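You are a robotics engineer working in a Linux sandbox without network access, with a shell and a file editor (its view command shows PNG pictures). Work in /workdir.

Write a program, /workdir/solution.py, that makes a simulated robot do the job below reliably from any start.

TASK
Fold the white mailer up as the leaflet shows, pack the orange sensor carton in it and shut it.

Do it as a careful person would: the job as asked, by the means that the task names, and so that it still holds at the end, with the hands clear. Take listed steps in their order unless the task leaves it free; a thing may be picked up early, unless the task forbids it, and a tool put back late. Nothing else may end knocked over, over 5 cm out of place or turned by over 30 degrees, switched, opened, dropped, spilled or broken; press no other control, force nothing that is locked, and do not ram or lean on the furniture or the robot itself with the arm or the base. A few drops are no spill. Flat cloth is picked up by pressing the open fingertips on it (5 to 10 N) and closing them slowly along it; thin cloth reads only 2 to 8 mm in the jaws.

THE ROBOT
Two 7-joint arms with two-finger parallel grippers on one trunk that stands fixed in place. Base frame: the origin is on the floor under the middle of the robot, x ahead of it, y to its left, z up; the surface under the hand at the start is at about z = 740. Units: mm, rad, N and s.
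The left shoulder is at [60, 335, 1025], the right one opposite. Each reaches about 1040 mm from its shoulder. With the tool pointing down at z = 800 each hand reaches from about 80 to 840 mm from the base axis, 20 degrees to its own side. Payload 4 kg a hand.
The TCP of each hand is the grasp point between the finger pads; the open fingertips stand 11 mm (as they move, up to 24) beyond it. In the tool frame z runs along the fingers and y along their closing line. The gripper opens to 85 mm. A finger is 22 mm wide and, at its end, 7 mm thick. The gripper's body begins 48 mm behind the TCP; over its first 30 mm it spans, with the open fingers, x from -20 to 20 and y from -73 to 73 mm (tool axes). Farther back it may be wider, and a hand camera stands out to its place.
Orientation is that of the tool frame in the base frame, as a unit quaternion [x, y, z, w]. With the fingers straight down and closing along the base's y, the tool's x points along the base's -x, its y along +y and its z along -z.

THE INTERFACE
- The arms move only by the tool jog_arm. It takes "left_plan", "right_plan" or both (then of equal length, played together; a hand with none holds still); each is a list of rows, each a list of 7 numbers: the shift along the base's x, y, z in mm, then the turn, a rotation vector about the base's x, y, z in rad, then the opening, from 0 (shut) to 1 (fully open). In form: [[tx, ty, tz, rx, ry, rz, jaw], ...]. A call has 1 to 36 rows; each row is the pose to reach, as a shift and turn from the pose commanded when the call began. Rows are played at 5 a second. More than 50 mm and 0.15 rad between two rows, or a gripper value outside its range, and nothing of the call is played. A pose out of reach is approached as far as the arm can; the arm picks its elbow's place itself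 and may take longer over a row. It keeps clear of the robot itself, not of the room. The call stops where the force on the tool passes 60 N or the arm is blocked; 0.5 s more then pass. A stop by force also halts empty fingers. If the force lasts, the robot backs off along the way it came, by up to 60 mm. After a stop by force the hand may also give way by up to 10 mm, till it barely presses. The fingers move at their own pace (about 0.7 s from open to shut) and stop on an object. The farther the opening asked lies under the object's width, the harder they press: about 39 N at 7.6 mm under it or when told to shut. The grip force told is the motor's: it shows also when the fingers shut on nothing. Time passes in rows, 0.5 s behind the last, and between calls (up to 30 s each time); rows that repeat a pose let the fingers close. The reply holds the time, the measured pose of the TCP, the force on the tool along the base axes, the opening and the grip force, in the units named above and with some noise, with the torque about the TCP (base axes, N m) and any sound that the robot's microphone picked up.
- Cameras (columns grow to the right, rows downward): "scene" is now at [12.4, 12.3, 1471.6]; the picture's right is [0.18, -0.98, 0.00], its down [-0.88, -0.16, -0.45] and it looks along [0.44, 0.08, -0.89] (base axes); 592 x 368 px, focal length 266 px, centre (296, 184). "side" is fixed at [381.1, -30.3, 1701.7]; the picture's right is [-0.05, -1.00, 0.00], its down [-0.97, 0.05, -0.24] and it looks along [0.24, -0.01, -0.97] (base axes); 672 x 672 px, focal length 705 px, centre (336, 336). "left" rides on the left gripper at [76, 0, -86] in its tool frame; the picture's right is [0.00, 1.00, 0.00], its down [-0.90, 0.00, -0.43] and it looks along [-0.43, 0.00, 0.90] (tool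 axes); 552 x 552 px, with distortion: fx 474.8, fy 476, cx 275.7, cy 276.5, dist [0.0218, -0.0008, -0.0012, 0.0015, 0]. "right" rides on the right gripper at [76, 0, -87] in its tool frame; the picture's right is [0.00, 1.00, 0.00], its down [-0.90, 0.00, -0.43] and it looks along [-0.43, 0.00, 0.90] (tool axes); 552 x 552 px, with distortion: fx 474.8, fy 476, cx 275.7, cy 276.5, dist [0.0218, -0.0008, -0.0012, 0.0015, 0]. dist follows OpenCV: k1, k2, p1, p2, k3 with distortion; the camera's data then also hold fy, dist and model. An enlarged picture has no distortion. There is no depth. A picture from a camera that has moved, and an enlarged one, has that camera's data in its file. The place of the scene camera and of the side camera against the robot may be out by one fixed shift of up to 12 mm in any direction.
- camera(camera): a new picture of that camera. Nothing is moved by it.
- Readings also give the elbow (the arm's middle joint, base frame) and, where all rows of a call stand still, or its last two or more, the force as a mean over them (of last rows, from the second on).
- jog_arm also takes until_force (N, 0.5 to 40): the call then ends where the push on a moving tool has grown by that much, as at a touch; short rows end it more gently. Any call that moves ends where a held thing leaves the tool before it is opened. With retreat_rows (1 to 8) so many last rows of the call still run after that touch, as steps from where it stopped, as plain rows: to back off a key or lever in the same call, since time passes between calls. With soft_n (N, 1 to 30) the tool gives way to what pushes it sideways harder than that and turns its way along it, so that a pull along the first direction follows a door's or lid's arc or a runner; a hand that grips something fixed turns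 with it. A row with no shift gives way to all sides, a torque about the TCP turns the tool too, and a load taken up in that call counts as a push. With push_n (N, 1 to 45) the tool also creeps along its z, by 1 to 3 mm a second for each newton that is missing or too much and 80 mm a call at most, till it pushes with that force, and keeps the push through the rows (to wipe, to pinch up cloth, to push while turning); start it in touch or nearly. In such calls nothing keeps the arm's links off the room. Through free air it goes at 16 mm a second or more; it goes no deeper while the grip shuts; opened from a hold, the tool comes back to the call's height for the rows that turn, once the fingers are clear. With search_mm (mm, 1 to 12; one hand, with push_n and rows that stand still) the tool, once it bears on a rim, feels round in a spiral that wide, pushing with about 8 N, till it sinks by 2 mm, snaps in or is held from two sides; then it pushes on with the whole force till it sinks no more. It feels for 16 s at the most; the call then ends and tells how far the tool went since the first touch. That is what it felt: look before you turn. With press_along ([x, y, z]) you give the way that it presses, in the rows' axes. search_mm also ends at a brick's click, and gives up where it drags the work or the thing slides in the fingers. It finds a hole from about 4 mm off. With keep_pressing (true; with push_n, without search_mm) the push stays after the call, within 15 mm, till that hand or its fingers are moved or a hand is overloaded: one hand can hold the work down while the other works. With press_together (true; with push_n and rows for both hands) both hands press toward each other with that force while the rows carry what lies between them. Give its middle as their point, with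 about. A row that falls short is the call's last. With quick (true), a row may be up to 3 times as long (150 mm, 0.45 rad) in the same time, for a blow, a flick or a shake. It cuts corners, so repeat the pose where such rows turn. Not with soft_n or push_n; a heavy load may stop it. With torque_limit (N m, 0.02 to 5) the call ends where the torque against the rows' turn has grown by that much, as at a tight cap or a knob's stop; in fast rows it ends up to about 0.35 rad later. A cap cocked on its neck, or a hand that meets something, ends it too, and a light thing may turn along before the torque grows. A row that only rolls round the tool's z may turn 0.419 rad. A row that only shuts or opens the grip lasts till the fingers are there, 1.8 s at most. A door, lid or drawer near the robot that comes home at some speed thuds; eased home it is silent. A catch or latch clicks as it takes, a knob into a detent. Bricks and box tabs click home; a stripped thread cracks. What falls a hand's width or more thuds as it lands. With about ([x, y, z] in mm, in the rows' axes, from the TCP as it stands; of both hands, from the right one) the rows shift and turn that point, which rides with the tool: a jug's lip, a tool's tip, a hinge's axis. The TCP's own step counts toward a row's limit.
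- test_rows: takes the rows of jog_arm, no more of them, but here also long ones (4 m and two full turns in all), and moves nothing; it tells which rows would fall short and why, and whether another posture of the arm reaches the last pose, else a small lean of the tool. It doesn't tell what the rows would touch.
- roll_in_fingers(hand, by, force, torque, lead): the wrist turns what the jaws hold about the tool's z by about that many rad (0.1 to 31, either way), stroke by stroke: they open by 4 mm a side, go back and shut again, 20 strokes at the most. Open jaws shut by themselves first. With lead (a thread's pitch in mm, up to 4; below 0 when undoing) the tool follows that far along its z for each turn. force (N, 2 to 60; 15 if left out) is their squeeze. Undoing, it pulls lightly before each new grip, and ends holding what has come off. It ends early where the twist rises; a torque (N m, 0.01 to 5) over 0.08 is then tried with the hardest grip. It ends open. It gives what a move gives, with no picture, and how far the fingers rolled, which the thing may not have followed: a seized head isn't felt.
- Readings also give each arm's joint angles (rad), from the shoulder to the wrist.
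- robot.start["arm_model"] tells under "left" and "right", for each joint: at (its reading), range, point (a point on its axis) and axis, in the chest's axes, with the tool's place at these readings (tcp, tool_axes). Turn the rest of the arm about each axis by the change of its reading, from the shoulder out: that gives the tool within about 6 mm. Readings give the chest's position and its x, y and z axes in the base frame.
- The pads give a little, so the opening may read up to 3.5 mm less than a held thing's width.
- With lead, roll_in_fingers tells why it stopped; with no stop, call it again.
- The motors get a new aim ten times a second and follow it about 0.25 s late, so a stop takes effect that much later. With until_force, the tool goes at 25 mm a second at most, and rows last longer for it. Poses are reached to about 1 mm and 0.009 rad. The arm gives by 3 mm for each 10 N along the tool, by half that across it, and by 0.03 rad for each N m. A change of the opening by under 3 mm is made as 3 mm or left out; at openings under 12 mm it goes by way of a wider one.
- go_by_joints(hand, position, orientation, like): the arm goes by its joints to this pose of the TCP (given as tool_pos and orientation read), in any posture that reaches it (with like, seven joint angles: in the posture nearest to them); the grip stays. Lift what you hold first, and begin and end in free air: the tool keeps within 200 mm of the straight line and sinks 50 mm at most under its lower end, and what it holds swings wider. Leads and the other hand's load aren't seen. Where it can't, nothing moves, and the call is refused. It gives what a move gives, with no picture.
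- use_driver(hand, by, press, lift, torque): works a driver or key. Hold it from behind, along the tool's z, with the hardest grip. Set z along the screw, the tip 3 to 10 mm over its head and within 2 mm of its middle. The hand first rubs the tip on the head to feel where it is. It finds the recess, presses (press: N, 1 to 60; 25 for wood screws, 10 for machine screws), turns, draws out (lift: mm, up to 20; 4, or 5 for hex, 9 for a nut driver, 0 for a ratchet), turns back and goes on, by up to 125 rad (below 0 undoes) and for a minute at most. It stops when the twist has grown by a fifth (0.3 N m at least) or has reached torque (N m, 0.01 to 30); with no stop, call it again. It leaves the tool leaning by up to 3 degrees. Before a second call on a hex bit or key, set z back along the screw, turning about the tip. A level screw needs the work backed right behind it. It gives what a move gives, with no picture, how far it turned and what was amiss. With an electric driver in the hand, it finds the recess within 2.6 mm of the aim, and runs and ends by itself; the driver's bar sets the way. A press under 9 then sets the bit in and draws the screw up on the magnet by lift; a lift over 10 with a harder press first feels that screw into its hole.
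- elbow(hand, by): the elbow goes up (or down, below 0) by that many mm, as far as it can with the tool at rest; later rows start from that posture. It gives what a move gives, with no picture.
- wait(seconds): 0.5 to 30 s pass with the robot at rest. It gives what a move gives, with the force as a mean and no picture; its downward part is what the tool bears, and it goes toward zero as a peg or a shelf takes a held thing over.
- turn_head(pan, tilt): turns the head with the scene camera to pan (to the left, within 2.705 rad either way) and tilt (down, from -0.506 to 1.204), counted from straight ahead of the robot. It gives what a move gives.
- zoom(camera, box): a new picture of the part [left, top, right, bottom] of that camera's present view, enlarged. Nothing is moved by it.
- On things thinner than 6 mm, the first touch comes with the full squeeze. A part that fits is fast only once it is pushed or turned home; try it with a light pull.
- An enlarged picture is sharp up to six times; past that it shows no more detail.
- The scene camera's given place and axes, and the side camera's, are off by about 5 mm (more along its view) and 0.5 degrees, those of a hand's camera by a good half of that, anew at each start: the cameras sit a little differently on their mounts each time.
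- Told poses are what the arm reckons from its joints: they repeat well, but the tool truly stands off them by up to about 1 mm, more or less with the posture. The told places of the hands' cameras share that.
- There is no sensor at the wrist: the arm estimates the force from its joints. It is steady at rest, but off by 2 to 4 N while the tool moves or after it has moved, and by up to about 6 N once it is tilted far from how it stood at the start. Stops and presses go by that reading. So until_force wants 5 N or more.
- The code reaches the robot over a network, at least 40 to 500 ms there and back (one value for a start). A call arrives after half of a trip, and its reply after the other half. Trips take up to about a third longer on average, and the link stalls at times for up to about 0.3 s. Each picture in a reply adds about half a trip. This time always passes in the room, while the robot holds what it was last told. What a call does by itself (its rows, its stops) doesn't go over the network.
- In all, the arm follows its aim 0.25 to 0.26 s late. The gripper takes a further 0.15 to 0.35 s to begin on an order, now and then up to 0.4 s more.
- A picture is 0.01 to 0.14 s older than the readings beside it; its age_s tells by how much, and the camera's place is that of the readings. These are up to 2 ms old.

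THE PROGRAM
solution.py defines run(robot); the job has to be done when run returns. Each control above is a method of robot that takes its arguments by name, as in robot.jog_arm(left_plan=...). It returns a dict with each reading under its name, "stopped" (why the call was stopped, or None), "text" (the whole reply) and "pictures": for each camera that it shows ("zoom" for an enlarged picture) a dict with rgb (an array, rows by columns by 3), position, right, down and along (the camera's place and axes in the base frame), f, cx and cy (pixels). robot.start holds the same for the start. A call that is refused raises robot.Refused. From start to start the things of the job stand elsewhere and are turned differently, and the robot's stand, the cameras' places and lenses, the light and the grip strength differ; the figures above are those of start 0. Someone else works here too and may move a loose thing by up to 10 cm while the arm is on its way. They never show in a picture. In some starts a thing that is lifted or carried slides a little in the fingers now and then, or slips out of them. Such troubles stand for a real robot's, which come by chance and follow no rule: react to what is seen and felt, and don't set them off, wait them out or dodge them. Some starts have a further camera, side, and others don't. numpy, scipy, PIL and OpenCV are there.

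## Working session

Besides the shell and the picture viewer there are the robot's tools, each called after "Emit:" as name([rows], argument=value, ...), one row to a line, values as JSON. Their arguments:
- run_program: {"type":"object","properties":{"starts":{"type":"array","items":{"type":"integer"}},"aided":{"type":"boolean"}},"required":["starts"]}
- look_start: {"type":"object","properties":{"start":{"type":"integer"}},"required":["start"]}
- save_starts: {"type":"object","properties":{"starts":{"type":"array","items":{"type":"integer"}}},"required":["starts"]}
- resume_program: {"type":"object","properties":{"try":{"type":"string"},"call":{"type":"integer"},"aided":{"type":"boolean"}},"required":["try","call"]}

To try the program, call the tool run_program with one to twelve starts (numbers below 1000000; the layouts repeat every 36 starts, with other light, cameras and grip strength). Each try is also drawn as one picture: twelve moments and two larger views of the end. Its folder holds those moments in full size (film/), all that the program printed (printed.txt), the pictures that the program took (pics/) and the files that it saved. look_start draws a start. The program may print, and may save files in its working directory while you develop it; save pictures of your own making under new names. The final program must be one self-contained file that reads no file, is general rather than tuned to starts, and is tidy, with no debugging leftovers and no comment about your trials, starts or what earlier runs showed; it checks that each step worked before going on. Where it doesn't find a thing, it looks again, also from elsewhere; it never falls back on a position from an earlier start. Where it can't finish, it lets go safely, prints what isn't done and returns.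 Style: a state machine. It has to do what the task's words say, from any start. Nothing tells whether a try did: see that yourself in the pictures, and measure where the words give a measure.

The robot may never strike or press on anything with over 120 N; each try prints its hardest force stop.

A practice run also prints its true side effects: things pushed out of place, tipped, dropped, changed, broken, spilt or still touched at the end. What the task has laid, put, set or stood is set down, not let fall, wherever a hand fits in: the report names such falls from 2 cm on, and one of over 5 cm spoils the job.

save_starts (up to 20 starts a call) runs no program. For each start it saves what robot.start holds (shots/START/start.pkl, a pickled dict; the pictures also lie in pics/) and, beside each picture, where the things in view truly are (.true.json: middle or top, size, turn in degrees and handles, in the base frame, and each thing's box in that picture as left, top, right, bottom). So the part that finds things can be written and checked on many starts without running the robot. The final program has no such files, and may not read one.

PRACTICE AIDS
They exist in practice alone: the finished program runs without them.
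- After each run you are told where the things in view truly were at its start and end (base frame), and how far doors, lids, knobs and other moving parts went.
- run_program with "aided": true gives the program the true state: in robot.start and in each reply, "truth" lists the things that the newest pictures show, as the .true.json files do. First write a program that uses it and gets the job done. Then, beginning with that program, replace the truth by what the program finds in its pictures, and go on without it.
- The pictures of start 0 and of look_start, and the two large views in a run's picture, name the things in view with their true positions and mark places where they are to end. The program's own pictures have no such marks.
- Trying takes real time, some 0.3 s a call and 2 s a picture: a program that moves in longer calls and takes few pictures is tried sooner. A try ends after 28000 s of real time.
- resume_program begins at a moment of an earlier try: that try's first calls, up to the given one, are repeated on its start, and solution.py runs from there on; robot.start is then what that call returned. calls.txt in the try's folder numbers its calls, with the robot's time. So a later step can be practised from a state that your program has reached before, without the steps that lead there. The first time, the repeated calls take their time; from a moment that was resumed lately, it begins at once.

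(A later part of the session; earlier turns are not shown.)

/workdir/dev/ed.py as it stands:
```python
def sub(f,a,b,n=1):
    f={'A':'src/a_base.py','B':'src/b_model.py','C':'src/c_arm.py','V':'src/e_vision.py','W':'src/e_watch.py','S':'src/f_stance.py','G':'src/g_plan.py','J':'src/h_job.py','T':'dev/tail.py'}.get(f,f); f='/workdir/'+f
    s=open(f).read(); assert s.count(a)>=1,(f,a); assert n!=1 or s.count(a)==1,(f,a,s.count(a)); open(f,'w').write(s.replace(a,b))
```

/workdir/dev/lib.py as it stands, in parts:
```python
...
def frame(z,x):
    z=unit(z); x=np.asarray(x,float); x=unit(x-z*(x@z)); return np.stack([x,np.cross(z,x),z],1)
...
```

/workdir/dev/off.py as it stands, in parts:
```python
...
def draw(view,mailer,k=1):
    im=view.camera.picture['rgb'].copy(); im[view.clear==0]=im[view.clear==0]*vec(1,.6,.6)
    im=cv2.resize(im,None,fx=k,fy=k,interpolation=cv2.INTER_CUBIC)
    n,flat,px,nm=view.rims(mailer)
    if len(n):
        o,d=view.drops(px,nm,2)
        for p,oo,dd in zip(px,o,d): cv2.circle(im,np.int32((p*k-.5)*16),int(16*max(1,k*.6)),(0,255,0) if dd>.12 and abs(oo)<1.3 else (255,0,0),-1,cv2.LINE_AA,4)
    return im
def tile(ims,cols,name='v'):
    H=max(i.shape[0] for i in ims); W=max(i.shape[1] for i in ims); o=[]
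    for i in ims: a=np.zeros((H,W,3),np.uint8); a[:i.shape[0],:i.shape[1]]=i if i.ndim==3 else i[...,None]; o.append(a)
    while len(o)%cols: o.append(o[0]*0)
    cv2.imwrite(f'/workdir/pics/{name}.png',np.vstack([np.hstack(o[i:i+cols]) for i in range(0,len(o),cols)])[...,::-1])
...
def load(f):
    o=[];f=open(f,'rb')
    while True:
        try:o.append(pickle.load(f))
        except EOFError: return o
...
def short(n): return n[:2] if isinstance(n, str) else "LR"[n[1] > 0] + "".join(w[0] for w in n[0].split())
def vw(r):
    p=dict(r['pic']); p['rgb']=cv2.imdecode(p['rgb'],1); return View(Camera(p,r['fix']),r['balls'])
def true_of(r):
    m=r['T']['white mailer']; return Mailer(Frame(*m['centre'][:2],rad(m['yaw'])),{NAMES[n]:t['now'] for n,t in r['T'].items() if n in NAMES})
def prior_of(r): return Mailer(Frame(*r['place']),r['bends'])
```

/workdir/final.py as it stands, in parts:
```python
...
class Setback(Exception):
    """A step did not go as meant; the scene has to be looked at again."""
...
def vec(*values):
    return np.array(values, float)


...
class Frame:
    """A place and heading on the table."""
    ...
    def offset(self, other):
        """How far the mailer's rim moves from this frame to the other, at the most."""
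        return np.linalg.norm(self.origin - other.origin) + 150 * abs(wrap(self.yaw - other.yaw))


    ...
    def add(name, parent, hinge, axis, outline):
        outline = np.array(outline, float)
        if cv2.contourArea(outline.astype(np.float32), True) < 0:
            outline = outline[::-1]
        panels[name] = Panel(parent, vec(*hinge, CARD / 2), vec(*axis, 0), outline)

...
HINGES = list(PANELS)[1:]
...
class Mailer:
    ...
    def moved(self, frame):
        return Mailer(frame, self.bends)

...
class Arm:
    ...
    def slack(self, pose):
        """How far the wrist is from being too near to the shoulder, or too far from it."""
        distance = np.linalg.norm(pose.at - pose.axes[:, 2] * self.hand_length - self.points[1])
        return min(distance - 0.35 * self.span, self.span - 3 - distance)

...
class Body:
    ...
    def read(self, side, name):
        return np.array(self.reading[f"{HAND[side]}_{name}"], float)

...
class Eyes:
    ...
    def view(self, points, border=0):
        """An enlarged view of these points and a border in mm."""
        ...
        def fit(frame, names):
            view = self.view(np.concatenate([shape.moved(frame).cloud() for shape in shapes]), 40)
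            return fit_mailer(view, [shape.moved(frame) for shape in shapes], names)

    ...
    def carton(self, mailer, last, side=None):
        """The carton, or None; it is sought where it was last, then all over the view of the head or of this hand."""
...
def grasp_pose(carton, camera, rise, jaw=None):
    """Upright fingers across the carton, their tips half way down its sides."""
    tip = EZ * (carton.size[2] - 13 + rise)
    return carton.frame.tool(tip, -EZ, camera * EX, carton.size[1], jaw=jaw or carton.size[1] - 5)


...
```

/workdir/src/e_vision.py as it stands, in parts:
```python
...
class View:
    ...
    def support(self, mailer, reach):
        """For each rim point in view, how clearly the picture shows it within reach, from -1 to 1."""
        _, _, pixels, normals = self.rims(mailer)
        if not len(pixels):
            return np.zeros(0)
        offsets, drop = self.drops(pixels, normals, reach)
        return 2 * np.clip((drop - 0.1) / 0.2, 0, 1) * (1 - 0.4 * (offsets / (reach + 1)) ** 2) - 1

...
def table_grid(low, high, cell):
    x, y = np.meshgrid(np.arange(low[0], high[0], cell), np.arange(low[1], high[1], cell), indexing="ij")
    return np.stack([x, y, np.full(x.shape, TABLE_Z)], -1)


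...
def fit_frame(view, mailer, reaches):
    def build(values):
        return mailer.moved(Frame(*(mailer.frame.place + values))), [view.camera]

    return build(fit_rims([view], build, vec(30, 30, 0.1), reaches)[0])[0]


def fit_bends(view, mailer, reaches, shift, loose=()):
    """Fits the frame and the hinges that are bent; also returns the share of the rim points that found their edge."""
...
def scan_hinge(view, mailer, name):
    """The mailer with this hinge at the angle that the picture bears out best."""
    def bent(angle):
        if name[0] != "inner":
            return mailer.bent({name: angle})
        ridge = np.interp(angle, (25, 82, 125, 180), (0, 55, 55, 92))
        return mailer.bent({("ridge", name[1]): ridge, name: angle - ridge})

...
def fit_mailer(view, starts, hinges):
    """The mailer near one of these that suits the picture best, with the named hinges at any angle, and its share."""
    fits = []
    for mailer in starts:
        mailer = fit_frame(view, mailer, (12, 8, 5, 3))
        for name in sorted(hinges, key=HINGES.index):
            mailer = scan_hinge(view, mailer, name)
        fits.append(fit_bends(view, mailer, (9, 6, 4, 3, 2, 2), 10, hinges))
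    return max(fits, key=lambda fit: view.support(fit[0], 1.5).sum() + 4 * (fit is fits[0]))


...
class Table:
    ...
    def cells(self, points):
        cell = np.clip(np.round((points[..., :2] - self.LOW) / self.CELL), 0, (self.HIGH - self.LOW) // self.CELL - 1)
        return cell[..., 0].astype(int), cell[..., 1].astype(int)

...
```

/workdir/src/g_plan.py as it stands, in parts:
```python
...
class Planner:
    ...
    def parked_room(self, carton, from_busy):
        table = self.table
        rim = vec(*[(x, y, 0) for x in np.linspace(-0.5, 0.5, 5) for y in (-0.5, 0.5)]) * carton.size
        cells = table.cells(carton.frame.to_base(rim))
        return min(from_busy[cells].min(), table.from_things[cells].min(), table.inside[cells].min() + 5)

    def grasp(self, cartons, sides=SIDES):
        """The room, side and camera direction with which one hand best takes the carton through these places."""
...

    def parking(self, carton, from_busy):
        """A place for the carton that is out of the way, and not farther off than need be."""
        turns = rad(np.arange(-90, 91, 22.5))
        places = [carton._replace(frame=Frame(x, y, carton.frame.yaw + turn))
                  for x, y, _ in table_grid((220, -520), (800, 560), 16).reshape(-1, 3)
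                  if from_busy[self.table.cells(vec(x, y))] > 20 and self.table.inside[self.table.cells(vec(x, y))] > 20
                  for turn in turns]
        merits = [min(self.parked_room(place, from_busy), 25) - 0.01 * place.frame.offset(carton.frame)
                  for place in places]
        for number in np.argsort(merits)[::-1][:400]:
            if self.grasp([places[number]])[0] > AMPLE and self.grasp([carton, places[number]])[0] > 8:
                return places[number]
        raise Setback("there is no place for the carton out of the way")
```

View /workdir/pics/v.png

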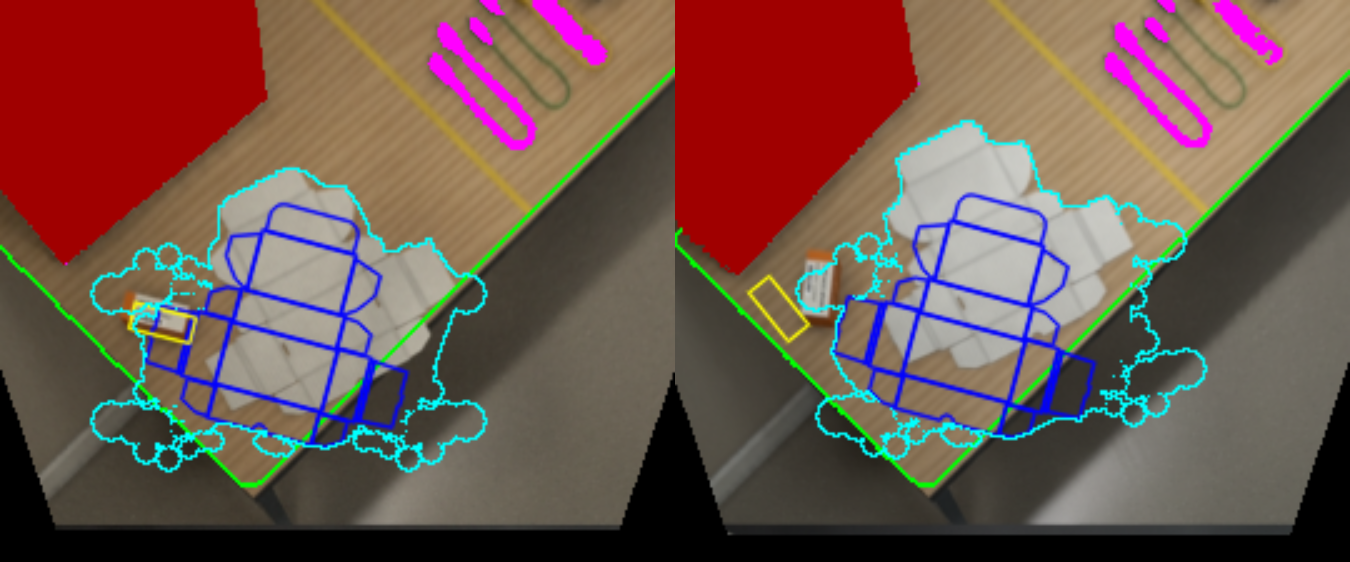

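```bash
cd /workdir; export OMP_NUM_THREADS=1; cat > /tmp/e.py <<'E'
exec(open('dev/ed.py').read())
s=open('src/g_plan.py').read(); i=s.index('    def parking(')
s=s[:i]+'''    def parking(self, carton, from_busy):
        """A place for the carton that is out of the way, and not farther off than need be."""
        _, side, _ = self.grasp([carton])
        spots = table_grid((220, -520), (800, 560), 12).reshape(-1, 3)
        spots = spots[np.minimum(from_busy, self.table.inside)[self.table.cells(spots)] > 20]
        places = [carton._replace(frame=Frame(x, y, carton.frame.yaw + turn))
                  for x, y, _ in spots for turn in rad(np.arange(-90, 90, 15))]
        places = [place for place in places if self.arms[side].slack(grasp_pose(place, 1, 70)) > 12]
        places.sort(key=lambda place: 0.01 * place.frame.offset(carton.frame) - min(self.parked_room(place, from_busy), 25))
        for place in places:
            if self.grasp([place])[0] > 15 and self.grasp([carton, place], [side])[0] > 5:
                return place
        raise Setback("there is no place for the carton out of the way")
'''
open('src/g_plan.py','w').write(s)
E
python3 /tmp/e.py; time python3 t12.py 055_start80 055_start81 055_start101 055_start91 055_start107 055_start79; cat > t11.py <<'E'
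exec(open('dev/off.py').read())
L=load('data/looks_055_73.pkl'); r=[r for r in L if r['kind']=='mailer' and r['call']>=169][0]; v=vw(r)
m,sh=fit_bends(v,true_of(r),(9,6,4,3,2,2),10,['back','lid','tuck']); print(sh,{short(n):round(a) for n,a in m.bends.items() if a},v.support(m,1.5).sum(),r['hinges'],v.wood_colour)
e=prior_of(r); m2,sh=fit_mailer(v,[e,e.bent(r['hinges'])],list(r['hinges'])); print(sh,{short(n):round(a) for n,a in m2.bends.items() if a},v.support(m2,1.5).sum())
tile([draw(v,m),draw(v,m2),np.uint8(np.clip(v.shades[...,1]*4,0,255))],3)
E
python3 t11.py
```

```text
[415.   100.    -1.83] [430.    80.    -1.57] front 0.0
[736.   164.    -1.03] 20.7876 (np.float64(15.175199508666992), -1, 1) (np.float64(15.175199508666992), -1, 1)
[430.    80.    -1.83] [475.    20.    -1.43] front 0.0
[676.   260.     2.25] 25.5752 (np.float64(17.58759880065918), -1, 1) (np.float64(17.58759880065918), -1, 1)
[415.    20.    -1.57] [415.    20.    -1.57] front 0.0
[580.   392.    -1.52] 25.587599 (np.float64(31.987594604492188), -1, -1) (np.float64(31.987594604492188), -1, -1)
[415.    20.    -1.57] [415.    60.    -1.43] front 0.0
[712.   104.     2.16] 22.4 (np.float64(21.56279754638672), -1, 1) (np.float64(21.56279754638672), -1, 1)
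[430.    20.    -1.31] [430.   -20.    -1.57] front 0.0
[736.   164.     3.12] 24.7876 (np.float64(30.30084867139101), -1, 1) (np.float64(30.30084867139101), -1, 1)
[460.   -80.    -1.83] [460.   -40.    -1.57] front 0.0
[676.   104.     1.06] 25.5752 (np.float64(38.750396728515625), -1, 1) (np.float64(38.750396728515625), -1, 1)
0.881159420289855 {'fr': 86, 'ba': 88, 'li': 10, 'tu': -2, 'Lfe': -21, 'Lbe': -15, 'Lr': 0, 'Li': 0, 'Lw': 0, 'Rfe': 92, 'Rbe': 54, 'Rr': 1, 'Ri': 1, 'Rw': 0} 188.66653683143943 {('back ear', 1): np.float64(-15.024736078579066), 'back': np.float64(88.67823757646171), ('front ear', 1): np.float64(-20.67319086437412), 'front': np.float64(89.92501506234522)} [152.03 135.26 108.28]
0.7366771159874608 {'fr': 85, 'ba': 115, 'li': 10, 'tu': -1, 'Lfe': -20, 'Lbe': -15, 'Lw': 0, 'Rfe': 93, 'Rbe': -12, 'Rw': 1} 100.36969876523361
real	0m56.390s
user	0m54.317s
sys	0m0.204s
```

View /workdir/pics/v.png

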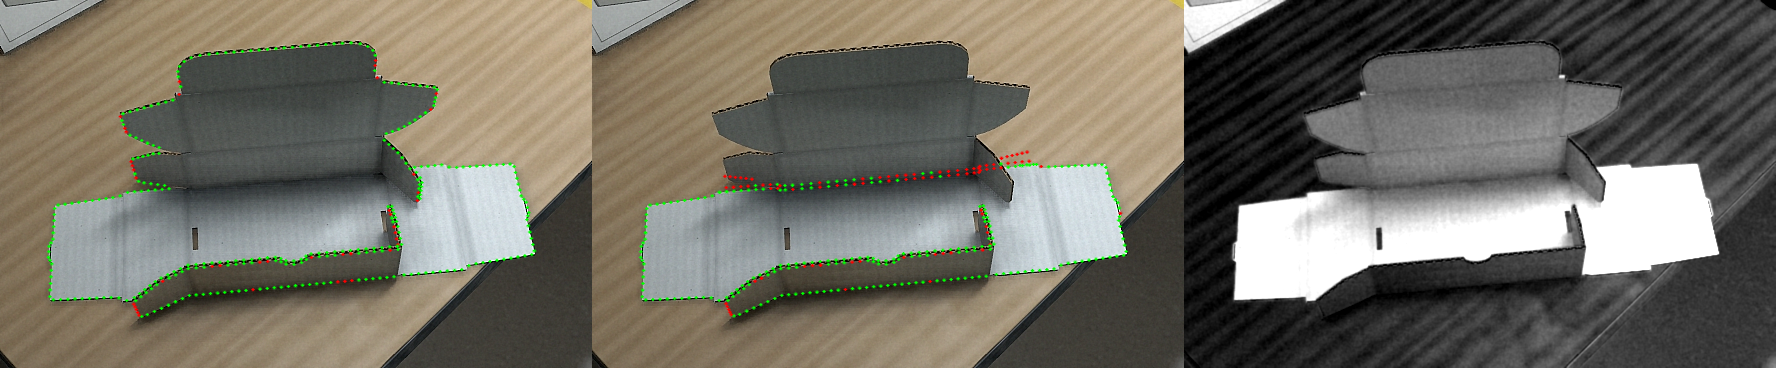

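```bash
cd /workdir; export OMP_NUM_THREADS=1; cat > /tmp/e.py <<'E'
exec(open('dev/ed.py').read())
sub('V','''    fits = []
    for mailer in starts:
        mailer = fit_frame(view, mailer, (12, 8, 5, 3))
        for name in sorted(hinges, key=HINGES.index):
            mailer = scan_hinge(view, mailer, name)
        fits.append(fit_bends(view, mailer, (9, 6, 4, 3, 2, 2), 10, hinges))
    return max(fits, key=lambda fit: view.support(fit[0], 1.5).sum() + 4 * (fit is fits[0]))
''','''    def refit(mailer):
        for name in sorted(hinges, key=HINGES.index):
            mailer = scan_hinge(view, mailer, name)
        return fit_bends(view, mailer, (9, 6, 4, 3, 2, 2), 10, hinges)

    def merit(fit):
        return view.support(fit[0], 1.5).sum() + 4 * (fit is fits[0])

    fits = [refit(fit_frame(view, mailer, (20, 12, 8, 5, 3))) for mailer in starts]
    best, share = max(fits, key=merit)
    if share < 0.85:
        fits += [refit(best), refit(starts[0].moved(best.frame))]
    return max(fits, key=merit)
''')
E
python3 /tmp/e.py; cat > t13.py <<'E'
exec(open('dev/off.py').read())
import sys
rng=np.random.default_rng(1); D=float(sys.argv[2])
for f in sorted(glob.glob(f'data/looks_{sys.argv[3]}.pkl'))[int(sys.argv[1])::2]:
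    out=[]; seen=set(); n=0
    for r in load(f):
        if r['kind']!='mailer' or (r['call'] in seen) : continue
        seen.add(r['call']); v=vw(r)
        if v.camera.focal[0]<600: continue
        e=prior_of(r); t=true_of(r); H=r['hinges']; a=rng.uniform(0,7); e=e.moved(Frame(*(e.frame.place+D*vec(np.cos(a),np.sin(a),rng.choice([-1,1])/200))))
        try: m,sh=fit_mailer(v,[e]+[e.bent(H)]*bool(H),[h for h in H if h[0]!='ridge'])
        except Setback: out.append(f"{r['call']}:FAIL"); continue
        n+=1; bad={short(k):(round(m[k]),round(t[k])) for k in H if abs(m[k]-t[k])>10}; off=m.frame.offset(t.frame)
        if bad or off>6 or sh<0.73: out.append(f"{r['call']}:{off:.0f}mm/{sh:.2f}"+str(bad).replace("'",'').replace(' ',''))
    print(f[11:-4],n,' '.join(out),flush=True)
E
python3 t13.py 0 0 '055_*' > o1.txt & python3 t13.py 1 0 '055_*' > o2.txt; wait; sort o1.txt o2.txt | cut -c1-300
```

```text
055_101 19 
055_107 19 269:1mm/0.96{Lo:(47,89)}
055_73 21 361:2mm/0.73{} 384:1mm/0.69{} 410:2mm/0.63{} 452:1mm/0.68{li:(40,91),tu:(-8,89),Lw:(37,103),Rw:(91,103)}
055_76 16 240:1mm/0.95{Lo:(47,90)}
055_79 20 
055_80 6 
055_81 18 
055_84 18 
055_87 17 
055_88 18 260:2mm/0.96{Lo:(47,89)}
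055_91 18 381:2mm/0.64{}
055_93 19 
```

```bash
cd /workdir && ls && wc -l src/* && cat dev/build.sh && cat dev/ed.py && cat dev/tail.py
```

```text
__pycache__
data
dev
dry.py
final.py
geo.py
keep.sh
lay.py
lay2.py
lg.sh
mont.py
o1.txt
o2.txt
pics
rect.py
runs
shots
solution.py
src
start0
summ.py
t1.py
t10.py
t11.py
t12.py
t13.py
t2.py
t3.py
t4.py
t5.py
t6.py
t7.py
t8.py
t9.py
v1.py
v2.py
  117 src/a_base.py
  138 src/b_model.py
  240 src/c_arm.py
  381 src/e_vision.py
   97 src/e_watch.py
  191 src/f_stance.py
  219 src/g_plan.py
  504 src/h_job.py
 1887 total
#!/bin/bash
# usage: build.sh [extra python lines appended after the tail]
cd /workdir; for f in src/[a-h]_*.py; do cat $f; echo; echo; done | python3 -c "
import sys,re; print(re.sub(r'\n{4,}','\n\n\n',sys.stdin.read()).rstrip())" > final.py
cat final.py dev/tail.py > solution.py; for l in "$@"; do echo "$l" >> solution.py; done; python3 -m py_compile solution.py && wc -l final.py
def sub(f,a,b,n=1):
    f={'A':'src/a_base.py','B':'src/b_model.py','C':'src/c_arm.py','V':'src/e_vision.py','W':'src/e_watch.py','S':'src/f_stance.py','G':'src/g_plan.py','J':'src/h_job.py','T':'dev/tail.py'}.get(f,f); f='/workdir/'+f
    s=open(f).read(); assert s.count(a)>=1,(f,a); assert n!=1 or s.count(a)==1,(f,a,s.count(a)); open(f,'w').write(s.replace(a,b))


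# ================= development tail (not part of the final program)
import pickle, time as _time
np.set_printoptions(precision=1, suppress=True, linewidth=170)
NAMES = {"front wall": "front", "back wall": "back", "lid": "lid", "tuck flap": "tuck"}
for _s, _w in HAND.items():
    NAMES |= {f"{_w} {a}": (b, _s) for a, b in (("front ear", "front ear"), ("back ear", "back ear"), ("outer wall", "outer"), ("wall top", "ridge"), ("inner wall", "inner"), ("lid wing", "wing"))}
def short(n): return n[:2] if isinstance(n, str) else "LR"[n[1] > 0] + "".join(w[0] for w in n[0].split())
def show(m, names=None):
    return "@%.0f,%.0f,%.1f " % (*m.frame.place[:2], deg(wrap(m.frame.yaw))) + " ".join(f"{short(n)}={v:.0f}" for n, v in m.bends.items() if (abs(v) > 1.5 if names is None else n in names))
class Dev:
    T = {}; log = None; job = None; fresh = []; state = ""; calls = 0; truth_looks = True
def note(*a): print(*a, file=Dev.log, flush=True)
def true_mailer():
    m = Dev.T["white mailer"]; bends = {NAMES[n]: t["now"] for n, t in Dev.T.items() if n in NAMES}
    rough = Mailer(Frame(*m["centre"][:2], rad(m["yaw"])), bends)
    return rough
def take(reply):
    t = reply.get("truth")
    if t:
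        t = t.get("things", []) if isinstance(t, dict) else t
        Dev.fresh = [x["name"].replace("white mailer ", "") for x in t]
        for x in t: Dev.T[x["name"].replace("white mailer ", "")] = x
_call = Body.call
def call(self, control, **kw):
    r = _call(self, control, **kw); take(r); Dev.calls += 1
    if control in ("jog_arm", "wait", "go_by_joints"):
        F = lambda s: HAND[s][0].upper() + "(%.0f %.0f %.0f|%.1f)" % (*self.read(s, "ft_force"), self.width(s))
        moved = [s for s in SIDES if HAND[s] + "_plan" in kw]
        j = Dev.job; tip = ""
        if j and j.mailer:
            for s in moved:
                p = self.pose(s); tip += " %s%s m%.2f/J%d" % (HAND[s][0], np.round(j.mailer.frame.from_base(p.at + p.axes[:, 2] * tip_length(p.jaw))).astype(int), self.arms[s].margin(self.joints(s)), 1 + np.minimum(self.joints(s) - self.arms[s].limits[:, 0], self.arms[s].limits[:, 1] - self.joints(s)).argmin())
        extra = [l for l in r["text"].split("\n") if l and not l.startswith(("stops so", "clock", "left_", "right_", "chest", "head", "left joints", "right joints"))]
        note(f"  {Dev.calls} {r['clock']:.0f}", F(LEFT), F(RIGHT), tip, (show(true_mailer()) + " t%.0f" % Dev.T["white mailer"]["tilt"]) if Dev.T else "", [e[:110] for e in extra] or "")
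    return r
Body.call = call
def record(kind, view, **more):
    p = dict(view.camera.picture); p["rgb"] = cv2.imencode(".png", p["rgb"])[1]
    b = Dev.job.body
    with open("looks.pkl", "ab") as f:
        pickle.dump(dict(kind=kind, pic=p, fix=Dev.job.eyes.fix, balls=np.r_[b.balls(LEFT), b.balls(RIGHT)], q={s: b.joints(s) for s in SIDES}, T=dict(Dev.T), fresh=Dev.fresh, state=Dev.state, call=Dev.calls, **more), f)
_view = Eyes.view
def view(self, points, border=0):
    Dev.view = v = _view(self, points, border); Dev.views.append(v); return v
Dev.views = []
Eyes.view = view
def watched(kind, method):
    def look(self, expected, other):
        Dev.views = []; t0 = _time.process_time(); prior = dict(place=expected.frame.place, bends=dict(expected.bends), hinges=other if kind == "glance" else dict(other)); Dev.shares = []
        try:
            m = method(self, expected, other); info = "share " + ",".join("%.2f" % s for s in Dev.shares[-3:]) + " views %d cpu %.1f" % (len(Dev.views), _time.process_time() - t0)
            if Dev.T:
                t = true_mailer(); bad = {short(n): (round(m[n]), round(t[n])) for n in PANELS if abs(m[n] - t[n]) > 6}
                note("  " + kind, "err %.1f,%.1f,%.1f" % (*t.frame.from_base(m.frame.origin)[:2], deg(wrap(m.frame.yaw - t.frame.yaw))), str(bad).replace("'", "").replace(" ", ""), info)
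            else: note("  " + kind, show(m), info)
            return m
        except Setback:
            note("  " + kind, "FAILED", Dev.shares); raise
        finally:
            for v in Dev.views: record(kind, v, **prior)
    return look
_fit_bends = fit_bends
def fit_bends(*a, **k):
    m, s = _fit_bends(*a, **k); Dev.shares.append(round(float(s), 2)); return m, s
_fit_carton = fit_carton
def fit_carton(view, m, near):
    c, q = _fit_carton(view, m, near); t = Dev.T.get("orange sensor carton", {})
    if Dev.state[:4] in ("SURV", "PARK", "PACK") or q < 0.8 or Dev.last_state[:4] in ("PACK", "PARK"):
        record("carton", view, place=m.frame.place, bends=dict(m.bends), last=near); note("  CARTON", c.frame.place[:2], round(deg(c.frame.yaw)), c.size[1], "q %.2f" % q, t.get("centre"), t.get("yaw"))
    return c, q
Eyes.mailer, Eyes.glance = watched("mailer", Eyes.mailer), watched("glance", Eyes.glance)
_fit_mounts = fit_mounts
def fit_mounts(*a):
    r = _fit_mounts(*a); note("  mounts share %.2f" % r[2]); return r
Dev.last_state = ""
_init, _enter = Job.__init__, Job.enter
def init(self, robot):
    Dev.log = open("log.txt", "w"); Dev.job = self; take(robot.start); _init(self, robot)
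    if robot.start["clock"] > 0: resume(self)
def resume(job):
    R = RESUME; Dev.calls = R["call"]; eyes = job.eyes; eyes.fix = np.array(R["fix"])
    eyes.wide = Camera(job.body.call("camera", camera="scene")["pictures"]["scene"]); v = eyes.view(eyes.TABLE)
    job.mailer = Mailer(Frame(*R["place"]), R["bends"]); job.carton = Carton(Frame(*R["carton"]), CARTON); job.packed = R["packed"]
    job.planner = Planner(job.body.arms, Table(v, job.mailer, job.carton)); job.stations = [Frame(*p) for p in R["stations"]]
    job.first_flap = R["flap"]; job.from_busy = job.planner.busy_area(Mailer(job.stations[0]), job.first_flap, *job.stations); job.hands_out = False
def enter(self, state, part):
    main = state not in (State.WITHDRAW, State.INSPECT)
    if main:
        Dev.state = Dev.last_state = state.name + "".join(f" {p}" for p in part)
        if self.stations: note("RESUME", dict(call=Dev.calls, fix=self.eyes.fix.round(5).tolist(), place=self.mailer.frame.place.round(4).tolist(), bends={n: round(float(v), 1) for n, v in self.mailer.bends.items() if v}, carton=self.carton.frame.place.round(3).tolist(), packed=bool(self.packed), stations=[f.place.round(4).tolist() for f in self.stations], flap=self.first_flap))
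        if STOP and Dev.state.startswith(STOP): raise SystemExit
    else: Dev.state = state.name
    note(f"== {Dev.calls} {self.body.reading['clock']:.0f}", Dev.state)
    try: _enter(self, state, part)
    except Setback as e: note("SETBACK", e); raise
    if state is State.SURVEY: note("stations", [f.place for f in self.stations], self.first_flap, self.eyes.fix * ([1] * 3 + [1000] * 3))
    if state is State.INSPECT: note("-> ", Dev.last_state, show(self.mailer), "packed" * bool(self.packed))
Job.__init__, Job.enter = init, enter
_run = run
def run(robot):
    try: _run(robot)
    except SystemExit: pass
    print("t=%.0f" % Dev.job.body.reading["clock"], Dev.last_state, {k[0].name + str(k[1]): v for k, v in Dev.job.tries.items() if v > 1}, show(true_mailer()) if Dev.T else "")
STOP = RESUME = None
```

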